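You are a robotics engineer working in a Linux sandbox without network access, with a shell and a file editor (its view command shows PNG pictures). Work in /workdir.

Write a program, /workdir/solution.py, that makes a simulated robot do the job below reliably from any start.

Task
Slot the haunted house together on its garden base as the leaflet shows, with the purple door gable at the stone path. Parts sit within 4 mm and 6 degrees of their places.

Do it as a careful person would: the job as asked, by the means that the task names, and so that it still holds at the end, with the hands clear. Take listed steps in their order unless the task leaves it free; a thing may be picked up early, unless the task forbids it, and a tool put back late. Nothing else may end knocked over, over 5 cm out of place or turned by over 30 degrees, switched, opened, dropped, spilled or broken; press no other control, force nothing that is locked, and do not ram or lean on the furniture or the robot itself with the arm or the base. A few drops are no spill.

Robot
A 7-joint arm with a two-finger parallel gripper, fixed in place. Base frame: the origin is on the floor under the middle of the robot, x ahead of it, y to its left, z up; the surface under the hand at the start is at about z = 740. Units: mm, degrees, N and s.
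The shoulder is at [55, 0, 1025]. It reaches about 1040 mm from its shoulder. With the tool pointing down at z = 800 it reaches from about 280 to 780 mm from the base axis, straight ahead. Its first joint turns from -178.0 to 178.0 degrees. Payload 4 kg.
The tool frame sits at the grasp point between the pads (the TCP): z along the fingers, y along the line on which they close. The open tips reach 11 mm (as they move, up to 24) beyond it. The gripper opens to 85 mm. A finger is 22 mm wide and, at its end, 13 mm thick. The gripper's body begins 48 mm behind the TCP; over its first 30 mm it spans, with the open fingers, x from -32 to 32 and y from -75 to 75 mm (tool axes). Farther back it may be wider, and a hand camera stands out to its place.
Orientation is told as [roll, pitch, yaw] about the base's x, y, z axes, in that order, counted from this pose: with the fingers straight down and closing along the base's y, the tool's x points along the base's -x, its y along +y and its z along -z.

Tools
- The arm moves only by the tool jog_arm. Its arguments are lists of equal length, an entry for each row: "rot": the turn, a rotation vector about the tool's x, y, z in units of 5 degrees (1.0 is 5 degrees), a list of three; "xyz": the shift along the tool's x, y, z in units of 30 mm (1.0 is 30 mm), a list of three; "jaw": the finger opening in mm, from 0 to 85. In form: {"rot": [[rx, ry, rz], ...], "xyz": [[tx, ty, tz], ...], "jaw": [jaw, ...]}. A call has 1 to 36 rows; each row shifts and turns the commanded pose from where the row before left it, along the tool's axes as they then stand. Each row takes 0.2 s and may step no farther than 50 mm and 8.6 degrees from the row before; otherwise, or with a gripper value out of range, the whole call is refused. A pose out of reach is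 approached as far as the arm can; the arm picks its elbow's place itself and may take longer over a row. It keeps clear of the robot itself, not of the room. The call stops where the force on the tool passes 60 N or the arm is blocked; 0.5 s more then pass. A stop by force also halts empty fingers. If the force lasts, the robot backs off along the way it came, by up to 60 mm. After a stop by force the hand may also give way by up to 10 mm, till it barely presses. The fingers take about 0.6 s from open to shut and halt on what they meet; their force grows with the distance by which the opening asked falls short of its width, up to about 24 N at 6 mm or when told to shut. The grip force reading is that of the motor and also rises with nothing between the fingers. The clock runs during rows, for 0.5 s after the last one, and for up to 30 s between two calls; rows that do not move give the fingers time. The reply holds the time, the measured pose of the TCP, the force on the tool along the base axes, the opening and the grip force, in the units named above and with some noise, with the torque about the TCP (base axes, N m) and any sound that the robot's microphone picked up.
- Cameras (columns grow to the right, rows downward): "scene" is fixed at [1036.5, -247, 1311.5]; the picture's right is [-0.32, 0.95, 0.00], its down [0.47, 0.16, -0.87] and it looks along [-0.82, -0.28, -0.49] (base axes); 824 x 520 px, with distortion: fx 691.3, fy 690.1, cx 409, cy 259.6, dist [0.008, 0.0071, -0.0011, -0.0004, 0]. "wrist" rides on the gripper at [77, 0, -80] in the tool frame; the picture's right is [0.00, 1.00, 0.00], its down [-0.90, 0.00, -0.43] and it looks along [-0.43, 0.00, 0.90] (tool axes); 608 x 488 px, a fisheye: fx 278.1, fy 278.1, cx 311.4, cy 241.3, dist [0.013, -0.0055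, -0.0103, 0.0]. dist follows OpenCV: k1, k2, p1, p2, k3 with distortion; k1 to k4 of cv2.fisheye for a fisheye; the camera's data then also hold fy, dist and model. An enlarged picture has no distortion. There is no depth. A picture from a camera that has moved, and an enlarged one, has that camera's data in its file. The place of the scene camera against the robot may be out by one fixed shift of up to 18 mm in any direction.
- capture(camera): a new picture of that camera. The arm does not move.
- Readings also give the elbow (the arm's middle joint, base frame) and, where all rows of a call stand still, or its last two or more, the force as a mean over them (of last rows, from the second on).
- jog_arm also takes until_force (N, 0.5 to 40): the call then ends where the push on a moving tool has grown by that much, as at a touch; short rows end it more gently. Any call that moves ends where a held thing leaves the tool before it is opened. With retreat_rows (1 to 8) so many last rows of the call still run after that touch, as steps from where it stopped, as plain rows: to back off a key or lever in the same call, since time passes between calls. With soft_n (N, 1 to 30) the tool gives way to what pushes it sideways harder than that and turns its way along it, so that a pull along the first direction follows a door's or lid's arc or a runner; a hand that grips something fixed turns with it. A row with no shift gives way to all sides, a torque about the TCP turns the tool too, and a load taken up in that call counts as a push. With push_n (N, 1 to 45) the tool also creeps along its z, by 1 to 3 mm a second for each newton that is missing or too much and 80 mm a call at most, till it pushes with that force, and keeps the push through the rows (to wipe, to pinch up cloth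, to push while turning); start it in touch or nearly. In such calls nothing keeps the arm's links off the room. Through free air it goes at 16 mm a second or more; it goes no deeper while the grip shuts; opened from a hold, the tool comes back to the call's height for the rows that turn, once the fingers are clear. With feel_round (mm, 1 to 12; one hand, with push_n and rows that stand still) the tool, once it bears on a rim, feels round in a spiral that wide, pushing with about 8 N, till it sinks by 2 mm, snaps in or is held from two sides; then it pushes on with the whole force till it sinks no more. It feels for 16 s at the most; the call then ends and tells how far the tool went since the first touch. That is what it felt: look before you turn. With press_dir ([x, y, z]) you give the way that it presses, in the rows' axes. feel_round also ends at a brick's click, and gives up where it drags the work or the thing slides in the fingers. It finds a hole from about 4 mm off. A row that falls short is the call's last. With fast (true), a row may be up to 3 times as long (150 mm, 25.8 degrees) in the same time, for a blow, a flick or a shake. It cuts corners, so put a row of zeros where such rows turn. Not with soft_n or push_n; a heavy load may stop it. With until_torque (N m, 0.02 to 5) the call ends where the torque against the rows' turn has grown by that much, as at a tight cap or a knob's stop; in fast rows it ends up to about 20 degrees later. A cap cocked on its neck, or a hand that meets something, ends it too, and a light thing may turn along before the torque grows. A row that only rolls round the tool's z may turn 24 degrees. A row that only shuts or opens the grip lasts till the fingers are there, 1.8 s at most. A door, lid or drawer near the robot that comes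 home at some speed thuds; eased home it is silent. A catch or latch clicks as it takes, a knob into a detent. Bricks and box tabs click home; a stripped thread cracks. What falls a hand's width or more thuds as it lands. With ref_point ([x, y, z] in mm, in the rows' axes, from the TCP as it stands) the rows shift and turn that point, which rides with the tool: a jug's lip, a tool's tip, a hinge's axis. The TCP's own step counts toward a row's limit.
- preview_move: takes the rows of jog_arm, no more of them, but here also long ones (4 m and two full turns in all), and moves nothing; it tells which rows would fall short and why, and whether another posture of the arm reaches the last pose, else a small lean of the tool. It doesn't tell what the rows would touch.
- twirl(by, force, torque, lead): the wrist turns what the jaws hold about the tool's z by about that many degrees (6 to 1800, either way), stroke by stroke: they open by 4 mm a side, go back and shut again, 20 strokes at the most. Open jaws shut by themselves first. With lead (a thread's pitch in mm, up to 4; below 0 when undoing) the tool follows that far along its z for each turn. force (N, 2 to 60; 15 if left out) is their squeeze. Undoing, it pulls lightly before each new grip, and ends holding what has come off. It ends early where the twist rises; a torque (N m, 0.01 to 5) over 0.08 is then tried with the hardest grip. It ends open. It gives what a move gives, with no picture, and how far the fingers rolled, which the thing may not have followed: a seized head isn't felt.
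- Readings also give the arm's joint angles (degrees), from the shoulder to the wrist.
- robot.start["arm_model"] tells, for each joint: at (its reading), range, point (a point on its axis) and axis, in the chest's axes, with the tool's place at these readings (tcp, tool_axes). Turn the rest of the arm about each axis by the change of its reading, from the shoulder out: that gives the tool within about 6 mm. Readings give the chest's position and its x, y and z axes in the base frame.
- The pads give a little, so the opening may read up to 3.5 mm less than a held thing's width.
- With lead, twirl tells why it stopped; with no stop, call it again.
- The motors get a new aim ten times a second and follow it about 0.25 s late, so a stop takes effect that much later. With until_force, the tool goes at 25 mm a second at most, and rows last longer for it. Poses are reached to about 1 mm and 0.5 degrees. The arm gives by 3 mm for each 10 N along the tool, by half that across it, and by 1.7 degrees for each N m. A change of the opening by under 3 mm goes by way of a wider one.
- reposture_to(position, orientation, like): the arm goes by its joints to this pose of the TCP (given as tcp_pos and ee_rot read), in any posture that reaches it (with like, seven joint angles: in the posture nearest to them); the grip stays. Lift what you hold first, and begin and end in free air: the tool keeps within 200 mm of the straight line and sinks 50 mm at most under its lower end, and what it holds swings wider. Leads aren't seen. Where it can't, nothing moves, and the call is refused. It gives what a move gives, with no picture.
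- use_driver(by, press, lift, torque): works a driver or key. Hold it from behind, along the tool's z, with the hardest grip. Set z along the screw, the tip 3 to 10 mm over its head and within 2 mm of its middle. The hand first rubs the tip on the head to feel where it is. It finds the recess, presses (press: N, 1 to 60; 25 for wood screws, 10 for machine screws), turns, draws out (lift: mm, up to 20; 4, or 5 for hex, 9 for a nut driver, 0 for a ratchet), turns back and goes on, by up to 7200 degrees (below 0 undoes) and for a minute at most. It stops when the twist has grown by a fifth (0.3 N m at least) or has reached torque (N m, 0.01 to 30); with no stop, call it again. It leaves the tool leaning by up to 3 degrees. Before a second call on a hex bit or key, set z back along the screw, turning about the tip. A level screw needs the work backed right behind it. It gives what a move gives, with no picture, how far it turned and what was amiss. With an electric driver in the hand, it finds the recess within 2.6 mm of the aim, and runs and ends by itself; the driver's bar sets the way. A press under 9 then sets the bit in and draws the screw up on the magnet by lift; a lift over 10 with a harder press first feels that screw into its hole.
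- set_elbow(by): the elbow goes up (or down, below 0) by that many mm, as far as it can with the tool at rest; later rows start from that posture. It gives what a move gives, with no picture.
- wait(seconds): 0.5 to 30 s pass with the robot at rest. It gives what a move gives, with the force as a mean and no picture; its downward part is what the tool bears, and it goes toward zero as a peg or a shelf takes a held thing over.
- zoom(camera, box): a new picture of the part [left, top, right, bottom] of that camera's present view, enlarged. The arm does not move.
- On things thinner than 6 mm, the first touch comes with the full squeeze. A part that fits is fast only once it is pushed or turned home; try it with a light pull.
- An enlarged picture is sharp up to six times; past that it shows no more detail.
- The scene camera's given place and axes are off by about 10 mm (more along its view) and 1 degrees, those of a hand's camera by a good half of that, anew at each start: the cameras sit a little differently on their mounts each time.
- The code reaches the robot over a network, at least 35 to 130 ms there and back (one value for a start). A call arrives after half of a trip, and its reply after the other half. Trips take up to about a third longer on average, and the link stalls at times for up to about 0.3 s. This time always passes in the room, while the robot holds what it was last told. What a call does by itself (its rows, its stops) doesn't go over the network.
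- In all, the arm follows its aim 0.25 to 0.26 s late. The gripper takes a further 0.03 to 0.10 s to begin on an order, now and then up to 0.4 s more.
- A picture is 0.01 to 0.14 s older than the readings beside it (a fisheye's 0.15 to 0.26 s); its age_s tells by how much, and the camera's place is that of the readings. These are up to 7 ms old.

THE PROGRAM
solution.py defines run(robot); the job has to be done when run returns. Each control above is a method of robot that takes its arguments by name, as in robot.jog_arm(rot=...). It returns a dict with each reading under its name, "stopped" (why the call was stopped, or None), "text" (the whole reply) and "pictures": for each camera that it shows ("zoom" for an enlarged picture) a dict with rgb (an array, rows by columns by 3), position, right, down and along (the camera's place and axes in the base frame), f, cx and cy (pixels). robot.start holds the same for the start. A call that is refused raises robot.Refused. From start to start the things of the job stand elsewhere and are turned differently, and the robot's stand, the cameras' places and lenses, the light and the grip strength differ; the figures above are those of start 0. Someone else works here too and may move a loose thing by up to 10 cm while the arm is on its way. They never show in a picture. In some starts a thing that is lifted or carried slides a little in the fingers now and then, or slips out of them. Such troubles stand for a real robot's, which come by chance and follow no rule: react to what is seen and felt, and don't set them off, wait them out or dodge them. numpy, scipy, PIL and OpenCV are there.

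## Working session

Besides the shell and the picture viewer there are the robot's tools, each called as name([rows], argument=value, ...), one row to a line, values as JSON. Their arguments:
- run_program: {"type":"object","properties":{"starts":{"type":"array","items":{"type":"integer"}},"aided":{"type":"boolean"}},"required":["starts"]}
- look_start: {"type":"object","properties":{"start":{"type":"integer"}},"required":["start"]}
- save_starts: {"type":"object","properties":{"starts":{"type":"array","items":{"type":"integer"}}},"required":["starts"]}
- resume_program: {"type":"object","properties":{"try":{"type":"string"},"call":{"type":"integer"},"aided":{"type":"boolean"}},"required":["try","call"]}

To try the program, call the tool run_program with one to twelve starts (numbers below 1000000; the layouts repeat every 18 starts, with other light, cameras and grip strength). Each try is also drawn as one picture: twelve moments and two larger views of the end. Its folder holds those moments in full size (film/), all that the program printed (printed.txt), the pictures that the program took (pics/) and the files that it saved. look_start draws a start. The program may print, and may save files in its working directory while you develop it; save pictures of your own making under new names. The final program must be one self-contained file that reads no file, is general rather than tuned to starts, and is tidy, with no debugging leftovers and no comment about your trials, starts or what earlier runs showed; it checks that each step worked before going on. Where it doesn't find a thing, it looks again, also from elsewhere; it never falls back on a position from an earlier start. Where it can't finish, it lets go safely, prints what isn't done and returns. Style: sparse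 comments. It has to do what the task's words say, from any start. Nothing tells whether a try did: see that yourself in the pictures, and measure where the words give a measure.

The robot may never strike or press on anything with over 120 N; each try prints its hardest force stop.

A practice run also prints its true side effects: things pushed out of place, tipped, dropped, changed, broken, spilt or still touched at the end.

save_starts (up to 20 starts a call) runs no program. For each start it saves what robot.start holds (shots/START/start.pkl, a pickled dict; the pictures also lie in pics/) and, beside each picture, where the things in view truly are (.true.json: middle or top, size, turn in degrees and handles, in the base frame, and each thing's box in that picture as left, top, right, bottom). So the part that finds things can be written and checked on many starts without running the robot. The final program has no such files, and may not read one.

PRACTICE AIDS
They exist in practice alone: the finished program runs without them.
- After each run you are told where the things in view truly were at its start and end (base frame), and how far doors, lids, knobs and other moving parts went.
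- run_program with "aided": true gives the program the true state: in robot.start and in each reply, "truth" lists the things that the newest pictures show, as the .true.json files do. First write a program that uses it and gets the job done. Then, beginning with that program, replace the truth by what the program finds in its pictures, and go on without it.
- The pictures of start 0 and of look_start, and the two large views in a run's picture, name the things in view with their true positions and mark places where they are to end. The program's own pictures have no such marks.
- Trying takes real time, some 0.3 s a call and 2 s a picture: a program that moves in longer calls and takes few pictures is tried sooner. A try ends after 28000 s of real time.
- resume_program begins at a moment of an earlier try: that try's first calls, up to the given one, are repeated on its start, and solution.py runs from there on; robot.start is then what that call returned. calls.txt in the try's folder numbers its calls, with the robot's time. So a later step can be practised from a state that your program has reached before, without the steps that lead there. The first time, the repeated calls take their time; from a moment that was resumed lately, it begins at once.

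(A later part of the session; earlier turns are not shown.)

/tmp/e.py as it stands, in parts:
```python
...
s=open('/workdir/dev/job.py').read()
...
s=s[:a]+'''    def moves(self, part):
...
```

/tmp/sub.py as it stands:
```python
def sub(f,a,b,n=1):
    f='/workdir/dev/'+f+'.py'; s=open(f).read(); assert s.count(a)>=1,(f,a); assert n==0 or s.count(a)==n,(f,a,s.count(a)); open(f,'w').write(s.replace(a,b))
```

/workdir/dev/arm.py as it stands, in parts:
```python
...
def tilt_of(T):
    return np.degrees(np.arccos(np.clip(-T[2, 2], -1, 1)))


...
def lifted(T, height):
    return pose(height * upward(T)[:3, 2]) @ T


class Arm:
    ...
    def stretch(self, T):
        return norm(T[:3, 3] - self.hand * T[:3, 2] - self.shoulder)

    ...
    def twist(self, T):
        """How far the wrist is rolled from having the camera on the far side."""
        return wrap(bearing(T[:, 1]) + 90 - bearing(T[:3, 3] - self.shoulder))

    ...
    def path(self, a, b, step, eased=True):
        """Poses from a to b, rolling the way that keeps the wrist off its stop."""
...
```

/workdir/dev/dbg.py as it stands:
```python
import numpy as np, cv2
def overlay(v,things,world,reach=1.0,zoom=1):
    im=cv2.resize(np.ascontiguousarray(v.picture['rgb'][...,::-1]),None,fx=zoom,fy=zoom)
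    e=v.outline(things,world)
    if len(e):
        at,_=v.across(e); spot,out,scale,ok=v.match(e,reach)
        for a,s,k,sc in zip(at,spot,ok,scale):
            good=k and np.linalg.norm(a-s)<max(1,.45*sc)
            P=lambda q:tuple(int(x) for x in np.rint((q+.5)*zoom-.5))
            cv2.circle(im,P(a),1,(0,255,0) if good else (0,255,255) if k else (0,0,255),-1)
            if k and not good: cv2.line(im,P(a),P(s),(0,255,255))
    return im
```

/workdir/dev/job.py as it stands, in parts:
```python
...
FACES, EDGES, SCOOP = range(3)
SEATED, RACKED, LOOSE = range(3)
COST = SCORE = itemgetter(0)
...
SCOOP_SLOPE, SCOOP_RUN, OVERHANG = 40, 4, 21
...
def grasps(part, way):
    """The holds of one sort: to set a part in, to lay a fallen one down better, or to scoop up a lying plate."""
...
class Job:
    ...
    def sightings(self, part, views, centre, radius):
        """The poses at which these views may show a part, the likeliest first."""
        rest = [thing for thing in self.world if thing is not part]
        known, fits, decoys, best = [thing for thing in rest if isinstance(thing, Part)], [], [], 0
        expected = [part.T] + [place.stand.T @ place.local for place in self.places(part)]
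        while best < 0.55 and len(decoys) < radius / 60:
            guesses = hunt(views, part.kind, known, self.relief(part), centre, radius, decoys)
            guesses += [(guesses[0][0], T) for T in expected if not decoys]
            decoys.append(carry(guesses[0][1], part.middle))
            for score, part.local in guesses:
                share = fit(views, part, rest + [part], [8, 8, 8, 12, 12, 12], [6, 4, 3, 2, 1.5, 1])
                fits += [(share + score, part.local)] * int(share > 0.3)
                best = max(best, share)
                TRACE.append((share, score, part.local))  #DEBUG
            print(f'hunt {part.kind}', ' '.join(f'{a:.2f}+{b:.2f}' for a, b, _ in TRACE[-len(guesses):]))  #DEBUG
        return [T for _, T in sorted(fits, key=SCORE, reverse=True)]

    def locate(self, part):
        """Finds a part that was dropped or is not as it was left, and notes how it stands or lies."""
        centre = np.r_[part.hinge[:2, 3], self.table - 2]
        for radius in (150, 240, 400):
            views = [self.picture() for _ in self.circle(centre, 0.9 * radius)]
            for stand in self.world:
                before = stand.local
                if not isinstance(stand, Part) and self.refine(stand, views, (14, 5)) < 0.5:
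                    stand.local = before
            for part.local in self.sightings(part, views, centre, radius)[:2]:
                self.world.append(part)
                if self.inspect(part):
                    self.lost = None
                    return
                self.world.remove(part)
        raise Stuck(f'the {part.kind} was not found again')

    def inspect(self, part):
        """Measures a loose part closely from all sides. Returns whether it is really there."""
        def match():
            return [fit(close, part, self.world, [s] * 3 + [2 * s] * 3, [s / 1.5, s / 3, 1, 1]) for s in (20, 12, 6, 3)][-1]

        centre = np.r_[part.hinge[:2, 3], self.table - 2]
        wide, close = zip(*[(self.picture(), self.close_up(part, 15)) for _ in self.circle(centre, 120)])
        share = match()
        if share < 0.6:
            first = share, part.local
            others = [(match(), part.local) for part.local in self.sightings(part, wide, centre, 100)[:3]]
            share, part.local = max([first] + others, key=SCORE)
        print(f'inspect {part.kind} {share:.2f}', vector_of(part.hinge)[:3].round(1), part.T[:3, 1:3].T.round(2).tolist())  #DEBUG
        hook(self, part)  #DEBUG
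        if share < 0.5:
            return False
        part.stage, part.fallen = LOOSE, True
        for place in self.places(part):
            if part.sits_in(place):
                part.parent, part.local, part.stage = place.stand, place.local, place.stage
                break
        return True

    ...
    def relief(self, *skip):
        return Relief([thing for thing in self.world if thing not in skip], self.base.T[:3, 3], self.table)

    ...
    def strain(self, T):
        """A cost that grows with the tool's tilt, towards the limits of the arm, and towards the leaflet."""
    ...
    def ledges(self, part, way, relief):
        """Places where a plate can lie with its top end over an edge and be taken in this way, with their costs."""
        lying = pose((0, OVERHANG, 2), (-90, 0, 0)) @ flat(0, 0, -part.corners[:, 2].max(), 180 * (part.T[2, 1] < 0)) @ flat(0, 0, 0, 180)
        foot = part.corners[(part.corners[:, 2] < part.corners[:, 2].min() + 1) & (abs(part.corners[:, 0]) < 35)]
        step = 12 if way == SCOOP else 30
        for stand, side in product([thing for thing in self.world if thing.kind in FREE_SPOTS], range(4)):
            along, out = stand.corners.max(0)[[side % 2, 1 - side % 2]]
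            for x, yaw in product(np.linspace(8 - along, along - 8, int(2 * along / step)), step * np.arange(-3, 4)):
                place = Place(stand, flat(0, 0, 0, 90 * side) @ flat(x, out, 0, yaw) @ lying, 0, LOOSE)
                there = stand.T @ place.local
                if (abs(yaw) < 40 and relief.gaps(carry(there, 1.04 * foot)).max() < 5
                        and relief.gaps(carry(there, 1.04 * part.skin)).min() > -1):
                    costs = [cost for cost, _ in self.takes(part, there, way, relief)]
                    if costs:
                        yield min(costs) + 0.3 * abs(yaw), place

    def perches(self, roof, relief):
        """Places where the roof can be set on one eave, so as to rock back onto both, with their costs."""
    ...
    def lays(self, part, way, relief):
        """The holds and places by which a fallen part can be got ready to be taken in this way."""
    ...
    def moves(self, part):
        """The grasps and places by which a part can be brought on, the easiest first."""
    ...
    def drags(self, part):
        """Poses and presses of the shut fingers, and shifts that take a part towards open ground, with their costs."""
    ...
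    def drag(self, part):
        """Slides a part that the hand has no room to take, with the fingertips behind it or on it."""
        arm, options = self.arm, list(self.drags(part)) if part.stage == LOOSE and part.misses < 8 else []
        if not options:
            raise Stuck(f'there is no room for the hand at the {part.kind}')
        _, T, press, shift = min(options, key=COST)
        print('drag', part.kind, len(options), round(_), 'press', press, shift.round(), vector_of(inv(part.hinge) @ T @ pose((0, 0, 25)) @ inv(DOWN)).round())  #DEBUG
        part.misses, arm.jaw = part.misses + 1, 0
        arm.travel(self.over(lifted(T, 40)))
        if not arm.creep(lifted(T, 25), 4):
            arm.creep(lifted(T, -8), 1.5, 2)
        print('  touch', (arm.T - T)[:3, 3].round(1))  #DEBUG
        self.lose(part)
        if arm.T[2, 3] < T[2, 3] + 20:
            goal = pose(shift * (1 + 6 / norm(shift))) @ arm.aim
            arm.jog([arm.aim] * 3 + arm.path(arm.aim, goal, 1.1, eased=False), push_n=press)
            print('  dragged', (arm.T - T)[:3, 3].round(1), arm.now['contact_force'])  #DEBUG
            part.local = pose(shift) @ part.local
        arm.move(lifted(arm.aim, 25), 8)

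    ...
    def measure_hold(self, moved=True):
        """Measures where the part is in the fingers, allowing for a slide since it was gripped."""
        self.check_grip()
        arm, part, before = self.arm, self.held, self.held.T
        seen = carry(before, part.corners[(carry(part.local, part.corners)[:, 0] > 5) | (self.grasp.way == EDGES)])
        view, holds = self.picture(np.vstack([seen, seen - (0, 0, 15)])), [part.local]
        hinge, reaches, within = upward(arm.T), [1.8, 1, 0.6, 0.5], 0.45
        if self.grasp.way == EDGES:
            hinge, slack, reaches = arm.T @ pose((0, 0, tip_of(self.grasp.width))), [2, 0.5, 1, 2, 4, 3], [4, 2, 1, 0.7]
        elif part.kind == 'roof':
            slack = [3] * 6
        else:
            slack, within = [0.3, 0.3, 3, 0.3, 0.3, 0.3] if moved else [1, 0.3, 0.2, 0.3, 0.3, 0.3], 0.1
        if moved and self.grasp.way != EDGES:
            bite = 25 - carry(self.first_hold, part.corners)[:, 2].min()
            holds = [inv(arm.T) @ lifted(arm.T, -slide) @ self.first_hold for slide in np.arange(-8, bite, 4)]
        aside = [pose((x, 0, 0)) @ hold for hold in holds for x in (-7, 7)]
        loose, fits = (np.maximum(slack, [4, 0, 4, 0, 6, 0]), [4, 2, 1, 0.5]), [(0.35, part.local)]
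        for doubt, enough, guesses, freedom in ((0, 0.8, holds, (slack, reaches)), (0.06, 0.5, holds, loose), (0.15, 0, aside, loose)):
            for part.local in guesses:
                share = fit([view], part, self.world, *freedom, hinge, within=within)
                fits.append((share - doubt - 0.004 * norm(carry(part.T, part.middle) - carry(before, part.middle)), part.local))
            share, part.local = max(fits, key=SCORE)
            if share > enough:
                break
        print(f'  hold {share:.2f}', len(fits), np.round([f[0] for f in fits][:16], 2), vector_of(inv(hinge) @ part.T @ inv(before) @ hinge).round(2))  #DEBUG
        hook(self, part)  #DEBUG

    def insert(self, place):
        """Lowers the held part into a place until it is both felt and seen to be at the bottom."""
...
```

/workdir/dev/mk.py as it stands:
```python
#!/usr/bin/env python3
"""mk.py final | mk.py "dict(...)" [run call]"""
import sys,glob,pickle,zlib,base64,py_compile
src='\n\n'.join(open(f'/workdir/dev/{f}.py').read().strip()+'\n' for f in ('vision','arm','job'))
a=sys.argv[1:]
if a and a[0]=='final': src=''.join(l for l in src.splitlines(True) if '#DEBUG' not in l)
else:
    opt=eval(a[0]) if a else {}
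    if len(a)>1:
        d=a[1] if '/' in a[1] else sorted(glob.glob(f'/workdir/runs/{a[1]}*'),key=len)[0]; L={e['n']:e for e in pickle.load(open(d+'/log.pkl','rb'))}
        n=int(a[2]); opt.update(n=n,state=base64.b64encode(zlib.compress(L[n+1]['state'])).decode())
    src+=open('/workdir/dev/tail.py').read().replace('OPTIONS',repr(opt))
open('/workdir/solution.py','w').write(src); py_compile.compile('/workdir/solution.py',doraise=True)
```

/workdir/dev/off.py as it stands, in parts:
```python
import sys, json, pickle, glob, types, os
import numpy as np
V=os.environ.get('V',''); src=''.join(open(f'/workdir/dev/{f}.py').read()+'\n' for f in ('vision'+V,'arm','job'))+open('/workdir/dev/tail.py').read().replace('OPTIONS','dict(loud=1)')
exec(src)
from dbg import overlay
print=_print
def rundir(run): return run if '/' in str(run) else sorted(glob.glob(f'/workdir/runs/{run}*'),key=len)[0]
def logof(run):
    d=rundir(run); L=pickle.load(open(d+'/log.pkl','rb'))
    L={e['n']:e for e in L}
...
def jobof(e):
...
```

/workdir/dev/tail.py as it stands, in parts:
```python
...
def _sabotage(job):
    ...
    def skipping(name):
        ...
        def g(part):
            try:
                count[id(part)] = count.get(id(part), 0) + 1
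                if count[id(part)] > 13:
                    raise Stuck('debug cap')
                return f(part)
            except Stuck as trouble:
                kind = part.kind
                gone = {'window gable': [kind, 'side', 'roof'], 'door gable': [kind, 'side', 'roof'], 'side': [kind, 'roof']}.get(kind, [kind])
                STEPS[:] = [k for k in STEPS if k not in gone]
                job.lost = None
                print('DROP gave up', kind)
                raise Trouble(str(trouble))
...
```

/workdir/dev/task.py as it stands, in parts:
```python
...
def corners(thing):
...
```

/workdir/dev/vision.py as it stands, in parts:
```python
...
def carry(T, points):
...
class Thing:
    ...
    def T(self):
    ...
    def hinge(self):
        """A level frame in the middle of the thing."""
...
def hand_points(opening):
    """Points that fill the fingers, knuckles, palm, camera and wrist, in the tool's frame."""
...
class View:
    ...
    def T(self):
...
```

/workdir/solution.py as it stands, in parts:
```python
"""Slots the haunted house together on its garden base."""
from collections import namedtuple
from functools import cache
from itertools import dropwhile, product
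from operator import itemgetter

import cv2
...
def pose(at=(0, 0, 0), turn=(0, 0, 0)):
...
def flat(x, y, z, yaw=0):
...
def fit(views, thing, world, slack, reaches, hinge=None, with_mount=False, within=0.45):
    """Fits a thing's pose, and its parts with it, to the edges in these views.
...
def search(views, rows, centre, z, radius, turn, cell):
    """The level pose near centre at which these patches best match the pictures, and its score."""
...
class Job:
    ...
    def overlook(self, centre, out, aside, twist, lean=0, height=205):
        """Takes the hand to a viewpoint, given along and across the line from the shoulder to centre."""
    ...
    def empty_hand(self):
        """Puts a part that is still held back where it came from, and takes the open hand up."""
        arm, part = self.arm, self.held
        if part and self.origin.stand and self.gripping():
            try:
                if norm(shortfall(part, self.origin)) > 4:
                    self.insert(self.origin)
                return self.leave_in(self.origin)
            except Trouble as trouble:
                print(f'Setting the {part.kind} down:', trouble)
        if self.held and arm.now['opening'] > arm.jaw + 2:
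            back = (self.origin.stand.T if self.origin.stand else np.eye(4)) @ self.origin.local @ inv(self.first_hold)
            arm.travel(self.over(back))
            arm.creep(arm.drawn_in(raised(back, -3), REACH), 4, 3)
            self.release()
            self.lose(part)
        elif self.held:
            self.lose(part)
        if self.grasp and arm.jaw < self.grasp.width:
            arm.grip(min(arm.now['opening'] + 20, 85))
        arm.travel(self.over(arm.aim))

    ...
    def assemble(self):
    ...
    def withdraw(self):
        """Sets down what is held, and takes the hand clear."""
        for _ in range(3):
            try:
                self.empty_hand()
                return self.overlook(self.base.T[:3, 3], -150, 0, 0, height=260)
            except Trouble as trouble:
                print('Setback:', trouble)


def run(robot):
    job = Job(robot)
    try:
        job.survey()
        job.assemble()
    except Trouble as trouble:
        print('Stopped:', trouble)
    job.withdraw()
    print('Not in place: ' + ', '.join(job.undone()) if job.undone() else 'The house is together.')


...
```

View /workdir/dev/m.png

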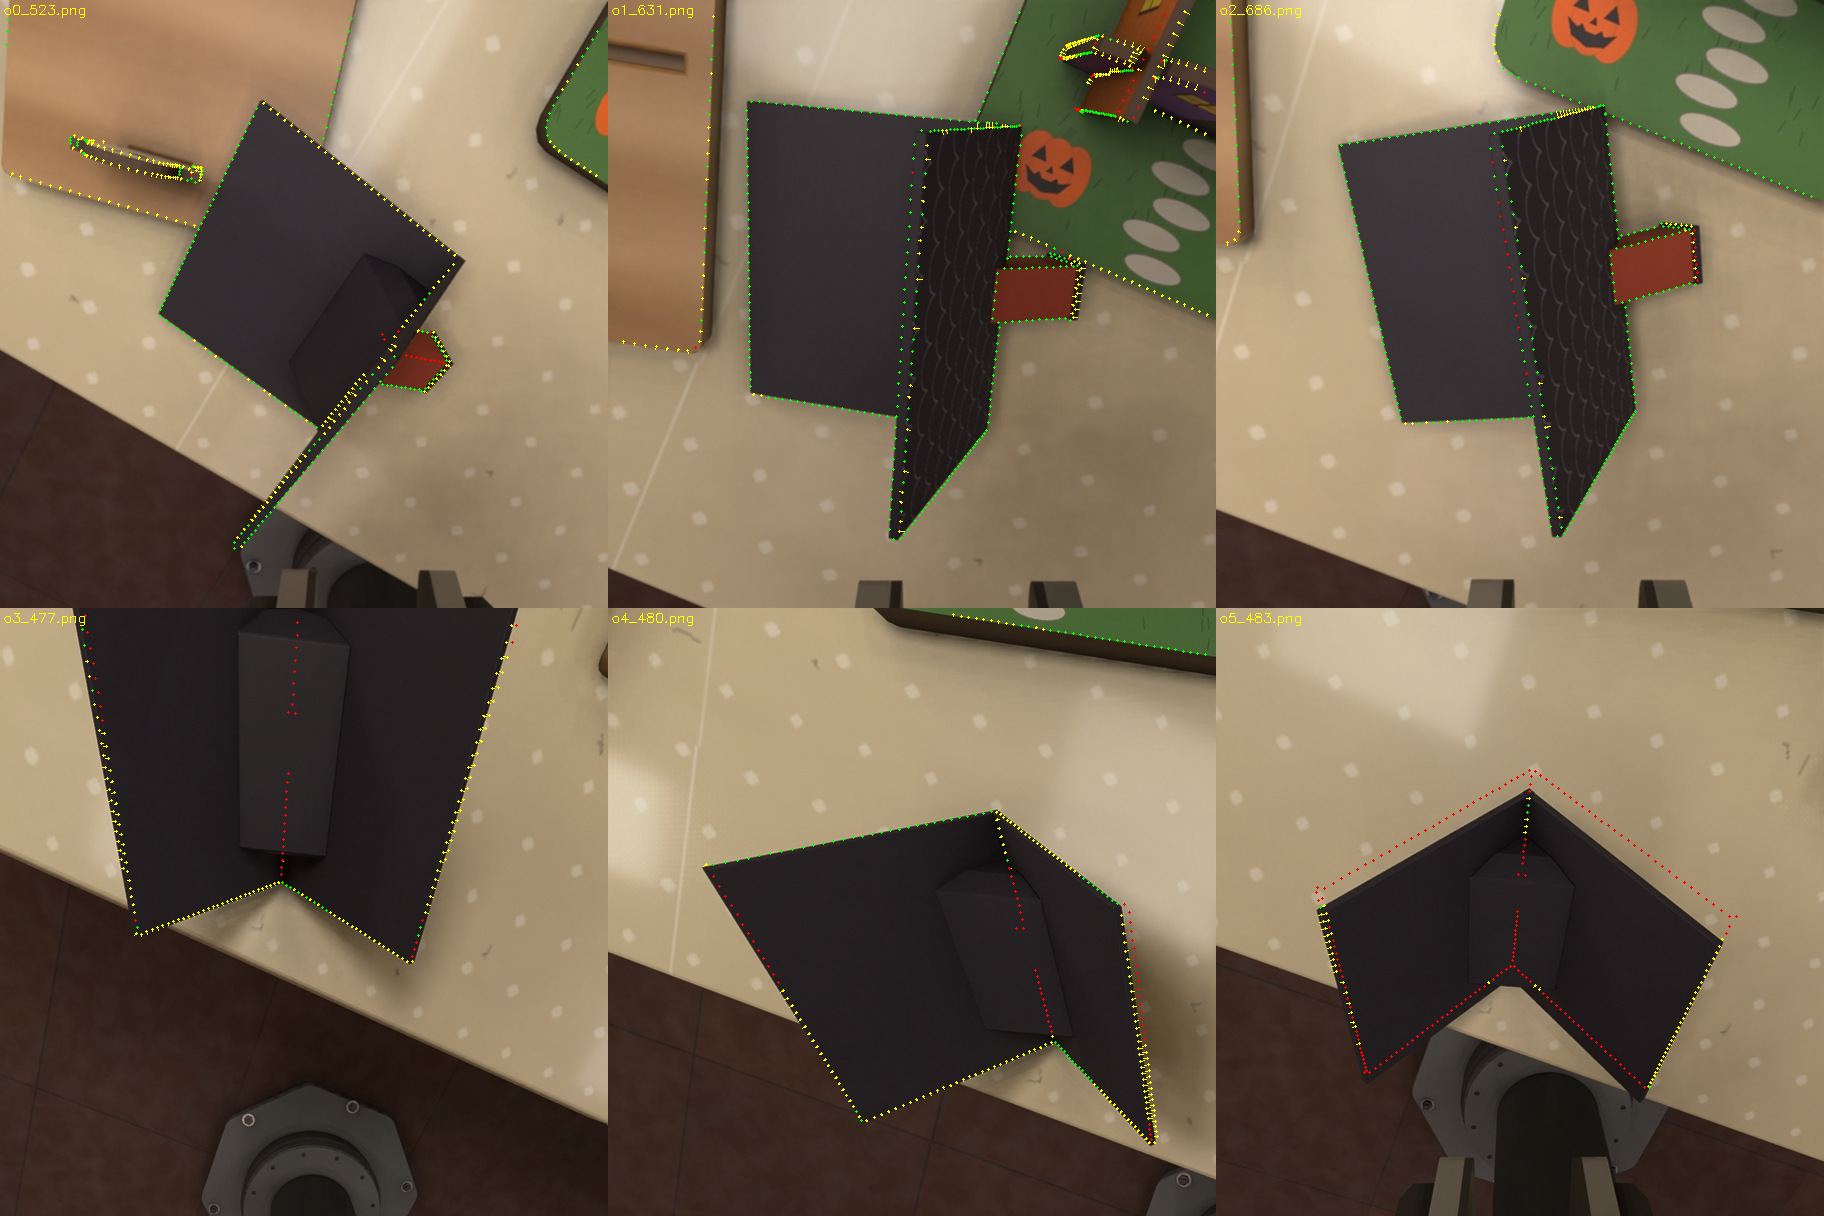

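```bash
cd /workdir; sed -n 330,634p dev/vision.py
```

```text
            k1, k2 = pic['dist'][:2]
            xy = xy * (1 + k1 * np.minimum(r2, 1) + k2 * np.minimum(r2, 1) ** 2)
        return xy * (pic['f'], pic.get('fy', pic['f'])) + (pic['cx'], pic['cy'])

    def shows(self, uv, border=1):
        return ((uv > border) & (uv < self.size - 1 - border)).all(-1)

    def sample(self, uv, blur=0):
        rgb = cv2.GaussianBlur(self.rgb, (0, 0), blur) if blur else self.rgb
        return np.stack([map_coordinates(rgb[..., c], [uv[..., 1], uv[..., 0]], order=1, mode='nearest')
                         for c in range(3)], -1)

    def unlike(self, rgb, colour, shiny=False):
        dull, bright = np.moveaxis(TINTS[colour], -2, 0)[shiny:shiny + 2]
        off, span = (tint(rgb) - self.camera.cast - dull) / SPREAD, (bright - dull) / SPREAD
        shade = ((off * span).sum(-1) / ((span ** 2).sum(-1) + 1e-6)).clip(0, 1)
        return ((off - shade[..., None] * span) ** 2).sum(-1)

    def covered(self, things):
        """The pixels that show the hand or these things."""
        mask = np.zeros(self.rgb.shape[:2], np.uint8)
        for prism, T in self.blockers + [(p, thing.T) for thing in things for p in thing.prisms]:
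            uv = self.project(carry(T, prism.skin()))
            mask[tuple(uv[self.shows(uv)].astype(int).T[::-1])] = 1
        return cv2.morphologyEx(mask, cv2.MORPH_CLOSE, np.ones((9, 9))) > 0

    def clear(self, points, world):
        """Which points nothing hides."""
        free = np.ones(len(points), bool)
        for prism, T in self.blockers + [(p, thing.T) for thing in world for p in thing.prisms]:
            free[free] = ~prism.hides(T, points[free], self.T[:3, 3])
        return free

    def outline(self, things, world):
        """The edge samples of these things that ought to show."""
        e = np.vstack([placed(thing.T, prism.edges) for thing in things for prism in thing.prisms])
        sight = self.T[:3, 3] - e[:, :3]
        e = e[((sight * e[:, 9:12]).sum(1) > 0.03 * norm(sight)) & self.shows(self.project(e[:, :3]), 6)]
        at, across = self.across(e)
        breadth = -((self.project(e[:, :3] + e[:, 6:9] * e[:, 13:]) - at) * across).sum(1)
        e = e[breadth > 4]
        return e[self.clear(e[:, :3] + 0.05 * e[:, 9:12] + 0.3 * e[:, 6:9], world)]

    def across(self, edges):
        """Where edge samples fall in the picture, and the way out of their surfaces."""
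        at = self.project(edges[:, :3])
        along = self.project(edges[:, :3] + 0.5 * edges[:, 3:6]) - at
        out = np.c_[along[:, 1], -along[:, 0]] / (norm(along)[:, None] + 1e-9)
        inward = self.project(edges[:, :3] + 0.5 * edges[:, 6:9]) - at
        return at, out * -np.sign((out * inward).sum(1))[:, None]

    def profile(self, edges, at, out, span, step):
        """Along each sample's normal: the offsets (pixels) of steps out of its colour, and their worth."""
        n = int(span / step) + 5
        s = np.arange(-n, n + 1) * step
        rgb = self.sample(at[:, None] + s[None, :, None] * out[:, None], max(0.7, 0.6 * step))
        slope = norm(rgb[:, 2:] - rgb[:, :-2])
        level = norm(rgb[:, 2:] + rgb[:, :-2]) / 2 + 25
        unlike = self.unlike(rgb, edges[:, 12].astype(int)[:, None])
        inner, outer = unlike[:, :-6], unlike[:, 6:]
        a, b, c = slope[:, 1:-3], slope[:, 2:-2], slope[:, 3:-1]
        contrast = b / level[:, 2:-2]
        worth = contrast / (contrast + 0.15) * np.exp(-inner / 8) * np.where(outer > inner + 1, 1, 0.5)
        worth *= (b >= a) & (b > c) & (contrast > 0.04)
        return s[3:-3] + step * np.clip((a - c) / np.minimum(2 * (a - 2 * b + c), -1e-6), -0.5, 0.5), worth

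    def scale(self, edges):
        return self.picture['f'] / norm(edges[:, :3] - self.T[:3, 3])

    def match(self, edges, reach):
        """For each sample, where within reach (mm) its surface's colour ends."""
        (at, out), scale = self.across(edges), self.scale(edges)
        span = np.maximum(reach * scale, 1.5)[:, None]
        s, worth = self.profile(edges, at, out, span.max(), max(0.75, np.median(span) / 14))
        worth *= np.exp(-0.4 * (s / span) ** 2) * (abs(s) <= span + 0.4)
        best = np.arange(len(edges)), worth.argmax(1)
        return at + s[best][:, None] * out, out, scale, worth[best] > 0.1


def family(thing, world):
    return [t for t in world if thing in (t, t.parent)]


def vote(views, thing, world, spread):
    """Shifts and turns a thing over the table, by up to spread, to where its edges have most support."""
    hinge, nudges = thing.hinge, np.diag([spread, spread, 0.6 * spread])
    line = np.linspace(-1, 1, 21)
    grid = np.stack(np.meshgrid(line, line, line), -1).reshape(-1, 3)
    support = -0.01 * norm(grid)
    for view in views:
        edges = view.outline(family(thing, world), world)
        if len(edges) < 12:
            continue
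        at, out = view.across(edges)
        points = carry(inv(hinge), edges[:, :3])
        rates = np.array([((view.project(carry(hinge @ flat(x, y, 0, yaw), points)) - at) * out).sum(1) * 20
                          for x, y, yaw in nudges / 20])
        step = max(0.75, 0.3 * np.median(view.scale(edges)))
        _, worth = view.profile(edges, at, out, min(abs(rates).sum(0).max(), 150), step)
        width = np.maximum(0.04 * norm(rates.T) / step, 1)[:, None]
        worth = np.max([np.roll(worth, k, 1) * np.exp(-0.5 * (k / width) ** 2) for k in range(-6, 7)], 0)
        for row, rate in zip(worth, rates.T):
            support += np.interp(grid @ rate / step, np.arange(len(row)) - len(row) // 2, row, 0, 0)
    x, y, yaw = grid[support.argmax()] @ nudges
    thing.put(hinge @ flat(x, y, 0, yaw) @ inv(hinge) @ thing.T, thing.parent)


def fit(views, thing, world, slack, reaches, hinge=None, with_mount=False, within=0.45):
    """Fits a thing's pose, and its parts with it, to the edges in these views.

    slack is how far it may be off along and about the axes of hinge. Returns the
    share of the edges that were found within so many mm of where the fit puts them.
    """
    group, hinge = family(thing, world), thing.hinge if hinge is None else hinge
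    camera, first, first_mount = views[0].camera, inv(hinge) @ thing.T, views[0].camera.mount
    slack = np.r_[slack, [8, 8, 8, 1.5, 1.5, 1.5] if with_mount else np.zeros(6)]
    free, own = np.flatnonzero(slack), np.concatenate([prism.edges[:, 12] for prism in thing.prisms])
    x, share = np.zeros(12), 0.0
    for reach in reaches:
        sights, notes, total = [], [], 0.1
        for view in views:
            edges = view.outline(group, world)
            if len(edges):
                spot, out, scale, ok = view.match(edges, reach)
                # Edges that run one way in a picture count about as much as those that run the other way.
                upright, mine = abs(out[:, 0]) > abs(out[:, 1]), np.isin(edges[:, 12], own)
                weight = np.where(mine, 1, 0.3)
                weight /= np.where(upright, weight[upright].sum(), weight[~upright].sum()) + 12
                total += weight.sum()
                sights.append((view, carry(inv(thing.T), edges[ok, :3]), spot[ok], out[ok]))
                notes += list(np.c_[scale, weight, np.where(mine, 0.1, PLAY)][ok])
        if len(notes) < 12:
            return 0.0
        scale, weight, play = np.transpose(notes)

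        def misses(x):
            T, mount = hinge @ pose(x[:3], x[3:6]) @ first, first_mount @ pose(x[6:9], x[9:])
            return np.concatenate([((v.project(carry(T, p), v.given @ mount if with_mount else None) - spot)
                                    * out).sum(1) for v, p, spot, out in sights])

        for soft in (0.6, 0.3, 0.2, 0.15):
            miss = misses(x)
            J = np.stack([(misses(x + 0.01 * np.eye(12)[k]) - miss) / 0.01 for k in free], 1)
            width = np.maximum(np.maximum(soft * reach, play) * scale, 0.5)
            w = 30 * weight / (0.5 + (play * scale) ** 2) / (1 + (miss / width) ** 2) ** 2
            H = J.T @ (J * w[:, None]) + np.diag(slack[free] ** -2.0)
            x[free] -= np.linalg.solve(H, J.T @ (w * miss) + x[free] / slack[free] ** 2)
        thing.put(hinge @ pose(x[:3], x[3:6]) @ first, thing.parent)
        camera.mount = first_mount @ pose(x[6:9], x[9:])
        share = (weight / (1 + (misses(x) / np.maximum(np.maximum(within, play) * scale, 1.0)) ** 4)).sum() / total
    return share


def patches(kind):
    """Rows of point and colour by which a thing is known from afar; colour -1 - c means anything but c."""
    def ring(a, b, z, colour):
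        return [(*p, z, -1 - COLOUR[colour]) for t in np.linspace(-0.9, 0.9, 6)
                for p in ((a, t * b), (-a, t * b), (t * a, b), (t * a, -b))]

    if kind == 'base':
        rows = [(x, y, 0, COLOUR['green']) for x, y in grid(oblong(-97, 97, -72, 72), 24) if x > -10 or y > -15]
        rows += [(x, y, 0, COLOUR['pumpkin']) for x in (-80, -72, -64) for y in (-46, -53)]
        rows += [(x, y, 0, COLOUR['stone']) for x in (-32, -24) for y in (-28, -48, -68)]
        rows += ring(109, 84, 0, 'green')
    elif kind == 'rack':
        rows = [(x, y, 0, COLOUR['wood']) for x, y in grid(oblong(-59, 59, -93, 93), 26)] + ring(71, 105, 0, 'wood')
    elif kind == 'roof':
        rows = [(x, y, 70.7 - 1.09 * abs(x), COLOUR['slate']) for x, y in grid(oblong(-61, 61, -50, 50), 17)]
        rows += [(0, 0, z, COLOUR['brick']) for z in (76, 82)]
        rows += [(x, y, max(2, 70.7 - 1.09 * abs(x)), c) for x, y, _, c in ring(71, 60, 0, 'slate')]
    else:
        outline, edges = SHAPES[kind][0].outline, SHAPES[kind][0].edges
        colour, step = edges[0, 12], np.sqrt(cv2.contourArea(outline.astype(np.float32)) / 26)
        prints = PRINTS.get(kind, [])
        rows = [(x, 0, z, colour) for x, z in grid(outline, step)
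                if not any(abs(x - a) < w + 1 and abs(z - b) < h + 1 for _, a, b, w, h in prints)]
        rows += [(a + u * w, 0, b + v * h, COLOUR[ink]) for ink, a, b, w, h in prints
                 for u, v in oblong(-0.45, 0.45, -0.45, 0.45)]
        halo = (edges[:, :3] - 6 * edges[:, 6:9])[(edges[:, 12] == colour) & (edges[:, 1] > 0)]
        halo = halo[~within(outline, halo[:, ::2])]
        rows += [(x, 0, z, -1 - colour) for x, _, z in halo[::len(halo) // 20]]
    return np.array(rows, float)


def search(views, rows, centre, z, radius, turn, cell):
    """The level pose near centre at which these patches best match the pictures, and its score."""
    pad, n = int(150 / cell), int(radius / cell)
    line = np.arange(-n - pad, n + pad + 1) * cell
    ground = np.stack(np.meshgrid(line + centre[0], line + centre[1], indexing='ij'), -1)
    keys = [(int(c), 8 * round(h / 8)) for h, c in rows[:, 2:]]
    spots, likeness, maps = {}, {}, {}
    for colour, h in set(keys):
        plain = max(colour, -1 - colour)
        if h not in spots:
            points = np.dstack([ground, np.full(ground.shape[:2], z + h)])
            spots[h] = [v.project(points).astype(np.float32) for v in views]
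        if plain not in likeness:
            likeness[plain] = [cv2.GaussianBlur(np.exp(-v.unlike(v.rgb, plain) / 4), (0, 0), 1.2) for v in views]
        total = sum(cv2.remap(like, uv, None, cv2.INTER_LINEAR) for like, uv in zip(likeness[plain], spots[h]))
        seen = sum(v.shows(uv) for v, uv in zip(views, spots[h]))
        maps[colour, h] = (total / np.maximum(seen, 1) * (1 if colour >= 0 else -1)).astype(np.float32)
    best = (-np.inf, None)
    for yaw in range(-turn, turn, 6):
        score = np.zeros((2 * n + 1, 2 * n + 1), np.float32)
        for key, (i, j, _) in zip(keys, np.rint(carry(flat(0, 0, 0, yaw), rows[:, :3]) / cell).astype(int) + pad):
            score += maps[key][i:i + 2 * n + 1, j:j + 2 * n + 1]
        i, j = np.unravel_index(score.argmax(), score.shape)
        if score[i, j] > best[0]:
            best = (score[i, j], flat(*ground[i + pad, j + pad], z, yaw))
    return best[1], best[0] / (rows[:, 3] >= 0).sum()


def tiles_of(kind):
    size = np.sqrt(cv2.contourArea(SHAPES[kind][0].outline.astype(np.float32)) / 30) if kind != 'roof' else 24
    rows = np.vstack([prism.tiles(size) for prism in SHAPES[kind]])
    rows[rows[:, 6] == COLOUR['rim'], 3:6] *= 2
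    for ink, a, b, w, h in PRINTS.get(kind, []):
        rows = rows[(abs(rows[:, 0] - a) > w + 1) | (abs(rows[:, 2] - b) > h + 1)]
        rows = np.vstack([rows] + [(a + u * w, 2 * side, b + v * h, 0, side * 2 * w * h, 0, COLOUR[ink])
                                   for u, v in ((-0.4, -0.4), (0.4, 0.4)) for side in (-1, 1)])
    return rows


class Evidence:
    """A view made straight, holding for some colours the log odds that a pixel shows them rather than its surroundings."""

    def __init__(self, view, inks, known, centre, radius):
        self.eye, self.back = view.T[:3, 3].astype(np.float32), inv(view.T).astype(np.float32)
        distance = norm(centre - self.eye)
        self.f = float(min(view.picture['f'], 1.8 * distance))
        rays = np.dstack([*np.meshgrid(*[(np.arange(700) - 350) / self.f] * 2), np.ones((700, 700))])
        uv = view.project(carry(view.T, rays)).astype(np.float32)
        rgb = cv2.GaussianBlur(view.rgb, (0, 0), 0.3 * view.picture['f'] / self.f)
        rgb, covered = (cv2.remap(layer, uv, None, cv2.INTER_LINEAR) for layer in (rgb, view.covered(known).astype(np.float32)))
        free = (1 - 0.8 * covered) * (rgb.max(-1) > 12)
        rays = rays @ view.T[:3, :3].T
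        ground = self.eye + rays * (centre[2] - self.eye[2]) / np.minimum(rays[..., 2:], -1e-3)
        shades = tint(rgb) / SPREAD
        bins = tuple(np.moveaxis(((shades - shades.min((0, 1))) * 3).astype(int), -1, 0))
        counts = np.zeros([b.max() + 1 for b in bins])
        np.add.at(counts, bins, free * (0.05 + (norm(ground - centre) < max(radius, 120))))
        common = gaussian_filter(counts / counts.sum() * 27, (0.9, 0.9, 2.5), mode='constant')[bins] + 0.002
        sharp = (rgb.mean(-1) / 60).clip(0.7, 3)
        offs = [np.minimum(view.unlike(rgb, ink), view.unlike(rgb, ink, shiny=True)) for ink in inks]
        odds = [free * np.log(0.2 + 0.1 * sharp * np.exp(-sharp * off) / common).clip(None, 2.5) for off in offs]
        self.layers = [np.array([cv2.GaussianBlur(layer.astype(np.float32), (0, 0), blur * self.f / distance) for layer in odds])
                       for blur in (2.0, 0.6)]

    def at(self, points, inks, level):
        x, y, z = np.moveaxis(points @ self.back[:3, :3].T + self.back[:3, 3], -1, 0)
        scale = self.f / np.maximum(z, 1)
        u, v = ((w * scale + 350.5).clip(0, 699).astype(np.int32) for w in (x, y))
        return self.layers[level].take((inks * 700 + v) * 700 + u)


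def hunt(views, kind, known, relief, centre, radius, decoys):
    """Scores and poses, turned any way, at which a thing explains the pictures and rests on something, away from the decoys."""
    rows, random = tiles_of(kind).astype(np.float32), np.random.default_rng(0)
    inks, which = np.unique(rows[:, 6].astype(int), return_inverse=True)
    which = which.astype(np.int32)
    sights = [Evidence(view, inks, known, centre, radius) for view in views]
    middle, area = rows[:, :3].mean(0), norm(rows[:, 3:6]).sum() / 2 * len(views)
    crest, trough = cv2.dilate(relief.map, np.ones((7, 7))), cv2.erode(relief.map, np.ones((7, 7)))

    def score(turns, places, level):
        turns, places = turns.astype(np.float32), places.astype(np.float32)
        points, total = rows[:, :3] @ turns.swapaxes(1, 2) + places[:, None], 0
        for sight in sights:
            ray = ((sight.eye - places)[:, None] @ turns)[:, 0] - middle
            total += ((ray / norm(ray)[:, None] @ rows[:, 3:6].T).clip(0) * sight.at(points, which, level)).sum(1)
        cells = relief.cells(points)
        afloat = (points[..., 2] - crest[cells]).min(1) - (14 if kind == 'roof' else 3)
        sunk = (trough[cells] - points[..., 2]).max(1) - 3
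        middles = places + turns @ middle
        away, barred = norm((middles - centre)[:, :2]) / radius, sum(norm(middles - decoy) < 40 for decoy in decoys)
        return total / area - 0.03 * (afloat.clip(0) + sunk.clip(0)) - 0.2 * away ** 4 - barred

    spots = centre + random.normal(0, radius / 2, (400000, 3))
    spots[:, 2] = relief.map[relief.cells(spots)] + random.exponential(25, len(spots))
    odds = np.array([sum(sight.at(spots, ink, 1) for sight in sights) for ink in range(len(inks))]).clip(0.01) ** 3
    odds *= np.sqrt(np.bincount(which, norm(rows[:, 3:6])))[:, None]
    ink, spot = np.divmod(random.choice(odds.size, 40000, p=odds.ravel() / odds.sum()), len(spots))
    anchors = ((which == ink[:, None]) + random.random((len(ink), len(rows)))).argmax(1)
    angles = random.uniform(-180, 180, (len(ink), 3))
    angles[::2, 1], angles[::4, 0] = random.choice([0, 90], len(ink) // 2), 0
    turns = Rotation.from_euler('yxz', angles, degrees=True).as_matrix()
    places = spots[spot] - (turns @ rows[anchors, :3, None])[..., 0]
    for count, level, sizes in ((1000, 0, np.geomspace(9, 3, 70)), (300, 1, np.geomspace(5, 0.7, 220))):
        scores = score(turns, places, level)
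        keep = scores.argsort()[-count:]
        turns, places, scores = turns[keep], places[keep], scores[keep]
        for size in sizes:
            tried = Rotation.from_rotvec(random.normal(0, 1.8 * size, (count, 3)), degrees=True).as_matrix() @ turns
            there = places + (turns - tried) @ middle + random.normal(0, 0.6 * size, places.shape)
            new = score(tried, there, level)
            better = new > scores
            turns[better], places[better], scores[better] = tried[better], there[better], new[better]
    found, marks = [], []
    for k in scores.argsort()[::-1]:
        T = pose(places[k], Rotation.from_matrix(turns[k]).as_rotvec(degrees=True))
        mark = carry(T, [middle, middle + (0, 0, 30)])
        if len(found) < 8 and all(norm(mark - other).max() > 12 for other in marks):
            found.append((scores[k], T))
            marks.append(mark)
    return found
```

```bash
cd /workdir; cat > dev/t33.py <<'E'
import sys,time,re; sys.path.insert(0,'/workdir/dev')
from off import *
run=sys.argv[1]; L=logof(run)
for n in map(int,sys.argv[2:]):
    j=jobof(L[n]); p=[q for q in j.parts if q.kind=='roof'][0]
    print(n,p.hinge[:3,3].round(),p.T[:3,:3].T.round(2).tolist(),p.stage,p in j.world,'shoulder',j.arm.shoulder.round(),'table',j.table)
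    rel=j.relief(p)
    for g in grasps(p,EDGES):
        take=p.T@g.tool
        gaps=[rel.gaps(carry(lifted(take,h),hand_points(g.opening))).min() for h in (2,25,50,80)]
        if tilt_of(take)<75: print('  tilt',round(tilt_of(take)),'stretch',round(j.arm.stretch(take)),'twist',round(j.arm.twist(take)),'strain',round(j.strain(lifted(take,20))),np.round(gaps))
    print(' perches',len(list(j.perches(p,rel))),'lays',len(list(j.lays(p,EDGES,rel))), 'clearing',j.clearing)
E
OMP_NUM_THREADS=1 python3 dev/t33.py 032_start249 632 660 687
```

```text
632 [ 329. -531.  773.] [[0.45, 0.19, -0.87], [0.38, -0.92, -0.0], [-0.81, -0.33, -0.49]] 2 True shoulder [  60.    0. 1025.] table 739.71785241602
  tilt 55 stretch 653 twist -90 strain 48 [-115.  -92.  -67.  -37.]
  tilt 51 stretch 646 twist -90 strain 34 [-112.  -89.  -64.  -34.]
  tilt 47 stretch 639 twist -90 strain 28 [-109.  -86.  -61.  -31.]
  tilt 43 stretch 632 twist -90 strain 26 [-106.  -83.  -58.  -28.]
  tilt 39 stretch 626 twist -90 strain 24 [-102.  -79.  -54.  -24.]
  tilt 35 stretch 620 twist -90 strain 22 [-99. -74. -49. -19.]
  tilt 31 stretch 615 twist -90 strain 20 [-95. -72. -47. -17.]
  tilt 27 stretch 611 twist -90 strain 18 [-90. -67. -42. -12.]
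  tilt 23 stretch 607 twist -90 strain 16 [-84. -61. -36.  -6.]
  tilt 19 stretch 603 twist -90 strain 14 [-81. -58. -33.  -3.]
  tilt 15 stretch 601 twist -91 strain 12 [-77. -54. -29.   1.]
  tilt 11 stretch 599 twist -91 strain 10 [-71. -48. -23.   7.]
 perches 54 lays 0 clearing [  24.64285075 -209.44982273   -0.        ]
660 [ 305. -513.  772.] [[0.42, 0.25, -0.87], [0.51, -0.86, -0.0], [-0.75, -0.44, -0.49]] 2 True shoulder [  60.    0. 1025.] table 739.71785241602
  tilt 55 stretch 672 twist -80 strain 47 [-112.  -89.  -64.  -34.]
  tilt 51 stretch 663 twist -80 strain 33 [-100.  -77.  -61.  -31.]
  tilt 47 stretch 654 twist -81 strain 28 [-97. -74. -49. -19.]
  tilt 43 stretch 645 twist -81 strain 26 [-95. -72. -47. -17.]
  tilt 39 stretch 636 twist -81 strain 24 [-92. -69. -44. -16.]
  tilt 35 stretch 628 twist -81 strain 22 [-83. -60. -35.  -5.]
  tilt 31 stretch 620 twist -81 strain 20 [-83. -60. -35.  -5.]
  tilt 27 stretch 613 twist -81 strain 18 [-71. -51. -26.   4.]
  tilt 23 stretch 606 twist -81 strain 16 [-64. -41. -16.  14.]
  tilt 19 stretch 599 twist -81 strain 14 [-65. -42. -17.  13.]
  tilt 15 stretch 593 twist -81 strain 12 [-11.  12.  37.  67.]
  tilt 11 stretch 588 twist -81 strain 10 [-10.  13.  38.  68.]
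 perches 54 lays 0 clearing [  24.64285075 -209.44982273   -0.        ]
687 [ 290. -505.  772.] [[0.41, 0.27, -0.87], [0.55, -0.84, -0.0], [-0.73, -0.47, -0.49]] 2 True shoulder [  60.    0. 1025.] table 739.71785241602
  tilt 55 stretch 676 twist -77 strain 47 [-83. -60. -35.  -5.]
  tilt 51 stretch 666 twist -77 strain 33 [-71. -48. -23.   7.]
  tilt 47 stretch 657 twist -77 strain 27 [-69. -46. -21.   9.]
  tilt 43 stretch 647 twist -77 strain 25 [-67. -44. -19.  11.]
  tilt 39 stretch 638 twist -77 strain 23 [-56. -33.  -8.  22.]
  tilt 35 stretch 629 twist -77 strain 21 [-46. -23.   2.  32.]
  tilt 31 stretch 620 twist -77 strain 19 [-2. 21. 46. 34.]
  tilt 27 stretch 611 twist -77 strain 17 [-1. 22. 41. 71.]
  tilt 23 stretch 603 twist -77 strain 15 [-6. 17. 42. 72.]
  tilt 19 stretch 595 twist -77 strain 13 [-5. 18. 43. 73.]
  tilt 15 stretch 588 twist -78 strain 11 [-5. 18. 43. 73.]
  tilt 11 stretch 581 twist -78 strain 9 [-4. 19. 44. 74.]
 perches 54 lays 0 clearing [  24.64285075 -209.44982273   -0.        ]
```

```bash
cd /workdir; python3 - <<'E'
exec(open('/tmp/sub.py').read())
sub('job',"        if share < 0.5:\n            return False\n        part.stage","        if share < 0.4:\n            return False\n        part.stage")
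sub('job',"part.misses < 8 else []","part.misses < 12 else []")
sub('tail',"count[id(part)] > 13","count[id(part)] > 24")
E
grep -h "inspect" runs/03[012]*/dbg.txt runs/02[6-9]*/dbg.txt | awk '{for(i=1;i<=NF;i++) if($i=="inspect"){k=$(i+1); s=$(i+2); if(s=="gable"){k=k"_g"; s=$(i+3)}; print k,s}}' | sort -k2 -n | head -40 | tr '\n' ';'
echo; grep -h -A1 -E "inspect [a-z ]+ 0\.[34]" runs/03[012]*/dbg.txt runs/02[6-9]*/dbg.txt | cut -c1-150 | head -60
cat > dev/t34.py <<'E'
import sys,time,re; sys.path.insert(0,'/workdir/dev')
from off import *
L=logof('032_start250'); j=jobof(L[515]); p=[q for q in j.parts if q.kind=='roof'][0]
print(p.hinge[:3,3].round(),p.T[:3,:3].T.round(2).tolist(),p in j.world)
p.stage=LOOSE;p.fallen=True
print(len(j.moves(p)))
o=sorted(j.drags(p),key=COST); print('drags',len(o),[(round(c),pr,s[:2].round().tolist(),round(tilt_of(T)),(carry(T,(0,0,25))-p.hinge[:3,3]).round().tolist()) for c,T,pr,s in o[:8]])
E
OMP_NUM_THREADS=1 python3 dev/t34.py
```

```text
roof 0.03;roof 0.05;roof 0.07;roof 0.08;roof 0.11;roof 0.16;roof 0.19;roof 0.21;roof 0.37;roof 0.40;roof 0.44;roof 0.45;roof 0.46;roof 0.52;roof 0.53;roof 0.54;roof 0.55;roof 0.56;roof 0.57;roof 0.57;roof 0.58;roof 0.58;roof 0.59;roof 0.59;roof 0.61;roof 0.61;roof 0.62;roof 0.63;roof 0.63;tree 0.63;roof 0.64;roof 0.65;roof 0.65;roof 0.66;roof 0.66;roof 0.66;side 0.67;tree 0.67;tree 0.67;ghost 0.68;
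[358 660s] inspect roof 0.40 [ 202.8 -486.   785.7] [[-0.58, 0.81, 0.02], [-0.73, -0.52, -0.44]]
[358 660s]      truth: est-true [-2.2  0.8  0.6] tilt est/true 116.2 119 <<<<<
--
[167 350s] inspect roof 0.37 [ 210.1 -366.4  785.2] [[0.18, -0.93, -0.32], [0.81, 0.33, -0.49]]
[167 350s]      truth: est-true [ 12.    2.1 -10. ] tilt est/true 119.3 119 <<<<<
--
[483 1096s] inspect roof 0.44 [ 226.9 -423.8  786.3] [[0.25, -0.82, 0.52], [0.16, -0.49, -0.85]]
[483 1096s]      truth: est-true [0.8 1.6 0.5] tilt est/true 148.8 148 
--
[495 1126s] inspect roof 0.45 [ 226.4 -424.   785.8] [[-0.24, 0.82, -0.52], [0.15, -0.5, -0.86]]
[495 1126s]      truth: est-true [-0.3 -1.4  0.9] tilt est/true 148.8 148 
--
[515 1186s] inspect roof 0.46 [ 226.8 -423.6  786.1] [[-0.25, 0.82, -0.52], [0.16, -0.49, -0.86]]
[515 1186s]      truth: est-true [-0.7 -1.4  0.5] tilt est/true 148.8 148 
[ 226. -423.  787.] [[-0.96, -0.29, -0.01], [-0.24, 0.81, -0.54], [0.17, -0.51, -0.84]] True
0
drags 216 [(17, 2, [18.0, -68.0], 0, [-16.0, 59.0, -47.0]), (32, 2, [21.0, -77.0], 0, [-16.0, 59.0, -47.0]), (46, 2, [40.0, -69.0], 12, [-34.0, 61.0, -45.0]), (47, 2, [35.0, -61.0], 12, [-34.0, 61.0, -45.0]), (50, 2, [23.0, -87.0], 0, [-16.0, 59.0, -47.0]), (59, 2, [64.0, -64.0], 12, [-63.0, 66.0, -45.0]), (61, 2, [16.0, -58.0], 0, [-16.0, 59.0, -47.0]), (62, 2, [45.0, -78.0], 12, [-34.0, 61.0, -45.0])]
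```

```bash
cd /workdir; python3 - <<'E'
exec(open('/tmp/sub.py').read())
sub('job',"""                return self.overlook(self.base.T[:3, 3], -150, 0, 0, height=260)
            except Trouble as trouble:""","""                return self.overlook(self.base.T[:3, 3], -150, 0, 0, height=260)
            except (Trouble, self.robot.Refused) as trouble:""")
sub('job',"""                raise
            except Trouble as trouble:""","""                raise
            except (Trouble, self.robot.Refused) as trouble:""")
sub('job',"""        job.assemble()
    except Trouble as trouble:""","""        job.assemble()
    except (Trouble, robot.Refused) as trouble:""")
E
python3 dev/mk.py final; wc -l solution.py; grep -n -i -E "debug|TRACE|hook|truth|open\(|pickle|start [0-9]" solution.py; python3 -m pyflakes solution.py 2>&1 | head; python3 - <<'E'
import ast,re,collections
s=open('/workdir/solution.py').read(); t=ast.parse(s)
names=collections.Counter(re.findall(r'[A-Za-z_]\w*',s))
print('once:',[n for n in {x.name for x in ast.walk(t) if isinstance(x,(ast.FunctionDef,ast.ClassDef))}|{x.id for x in ast.walk(t) if isinstance(x,ast.Name) and isinstance(x.ctx,ast.Store)} if names[n]<2])
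for f in ast.walk(t):
    if isinstance(f,ast.FunctionDef):
        st={x.id for x in ast.walk(f) if isinstance(x,ast.Name) and isinstance(x.ctx,ast.Store)}|{a.arg for a in f.args.args}
        ld={x.id for x in ast.walk(f) if isinstance(x,ast.Name) and isinstance(x.ctx,ast.Load)}
        if st-ld-{'_','self'}: print(f.name,st-ld)
print('long',sum(len(l)>130 for l in s.split('\n')),max(map(len,s.split('\n'))))
print([l.strip() for l in s.split('\n') if re.search(r'(^|\s)#',l)])
E
grep -n "print(" solution.py
```

```text
1599 solution.py
python3.13: No module named pyflakes
once: []
long 3 138
['# ---------------------------------------------------------------- poses', '# ---------------------------------------------------------------- the kit', '# Two values: as the colour looks on a plate that stands, and on one that lies.', "# A row: point, tangent, way into its surface, that surface's normal, colour and breadth.", '# What is printed on the plates: colour, middle and half size.', '# ---------------------------------------------------------------- seeing', '# Edges that run one way in a picture count about as much as those that run the other way.', '# ---------------------------------------------------------------- moving', '# ---------------------------------------------------------------- grasps and places', "# Where the fingertips may reach to on a part's faces, and the point of the tool's z about which it leans.", '# Where a plate has edges for both pads: the middle, the way across, the width, and a shift for leaning fingers.', '# ---------------------------------------------------------------- the job', '# -- looking', '# The racks flank the base and the leaflet stands behind it.', '# -- planning', '# -- handling', '# The depth of the hold is seen least well, so a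 shortfall that repeats is put down to that.']
815:                print('Keeping the first posture:', refusal)
1536:                print(f'Setting the {part.kind} down:', trouble)
1578:                print('Setback:', trouble)
1588:                print('Setback:', trouble)
1597:        print('Stopped:', trouble)
1599:    print('Not in place: ' + ', '.join(job.undone()) if job.undone() else 'The house is together.')
```

```bash
cd /workdir; python3 - <<'E'
exec(open('/tmp/sub.py').read())
sub('job',"""            for score, part.local in guesses:
""","""            for score, guess in guesses:
                part.local = guess
""")
sub('job',"""            for part.local in self.sightings(part, views, centre, radius)[:2]:
""","""            for guess in self.sightings(part, views, centre, radius)[:2]:
                part.local = guess
""")
sub('job',"""        def match():
            return [fit(close, part, self.world, [s] * 3 + [2 * s] * 3, [s / 1.5, s / 3, 1, 1]) for s in (20, 12, 6, 3)][-1]
""","""        def match(guess):
            part.local = guess
            shares = [fit(close, part, self.world, [s] * 3 + [2 * s] * 3, [s / 1.5, s / 3, 1, 1]) for s in (20, 12, 6, 3)]
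            return shares[-1], part.local
""")
sub('job',"""        share = match()
        if share < 0.6:
            first = share, part.local
            others = [(match(), part.local) for part.local in self.sightings(part, wide, centre, 100)[:3]]
            share, part.local = max([first] + others, key=SCORE)
""","""        fits = [match(part.local)]
        if fits[0][0] < 0.6:
            fits += [match(guess) for guess in self.sightings(part, wide, centre, 100)[:3]]
        share, part.local = max(fits, key=SCORE)
""")
sub('job',"""        for doubt, enough, guesses, freedom in ((0, 0.8, holds, (slack, reaches)), (0.06, 0.5, holds, loose), (0.15, 0, aside, loose)):
            for part.local in guesses:
""","""        rounds = [(0, 0.8, holds, (slack, reaches)), (0.06, 0.5, holds, loose), (0.15, 0, aside, loose)]
        for doubt, enough, guesses, freedom in rounds:
            for guess in guesses:
                part.local = guess
""")
sub('job',"""        lying = pose((0, OVERHANG, 2), (-90, 0, 0)) @ flat(0, 0, -part.corners[:, 2].max(), 180 * (part.T[2, 1] < 0)) @ flat(0, 0, 0, 180)
""","""        lying = pose((0, OVERHANG, 2), (-90, 0, 0)) @ flat(0, 0, -part.corners[:, 2].max(), 180 * (part.T[2, 1] >= 0))
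""")
sub('vision','''"""Slots the haunted house together on its garden base."""''','''"""Slots the haunted house together on its garden base.

Models of the base, racks and parts are fitted to the wrist camera's pictures before every
grasp and every insertion. Each part is lowered by feel and checked once it is let go; one
that slips or falls is found again, brought into a pose that can be held, and set in anew.
"""''')
E
grep -n "for .*part.local.* in" dev/job.py; python3 dev/mk.py final; awk 'length>130{print FILENAME":"FNR": "length}' solution.py; cp solution.py dev/final_v3.py; wc -l solution.py
```

```text
solution.py:1286: 133
1609 solution.py
```

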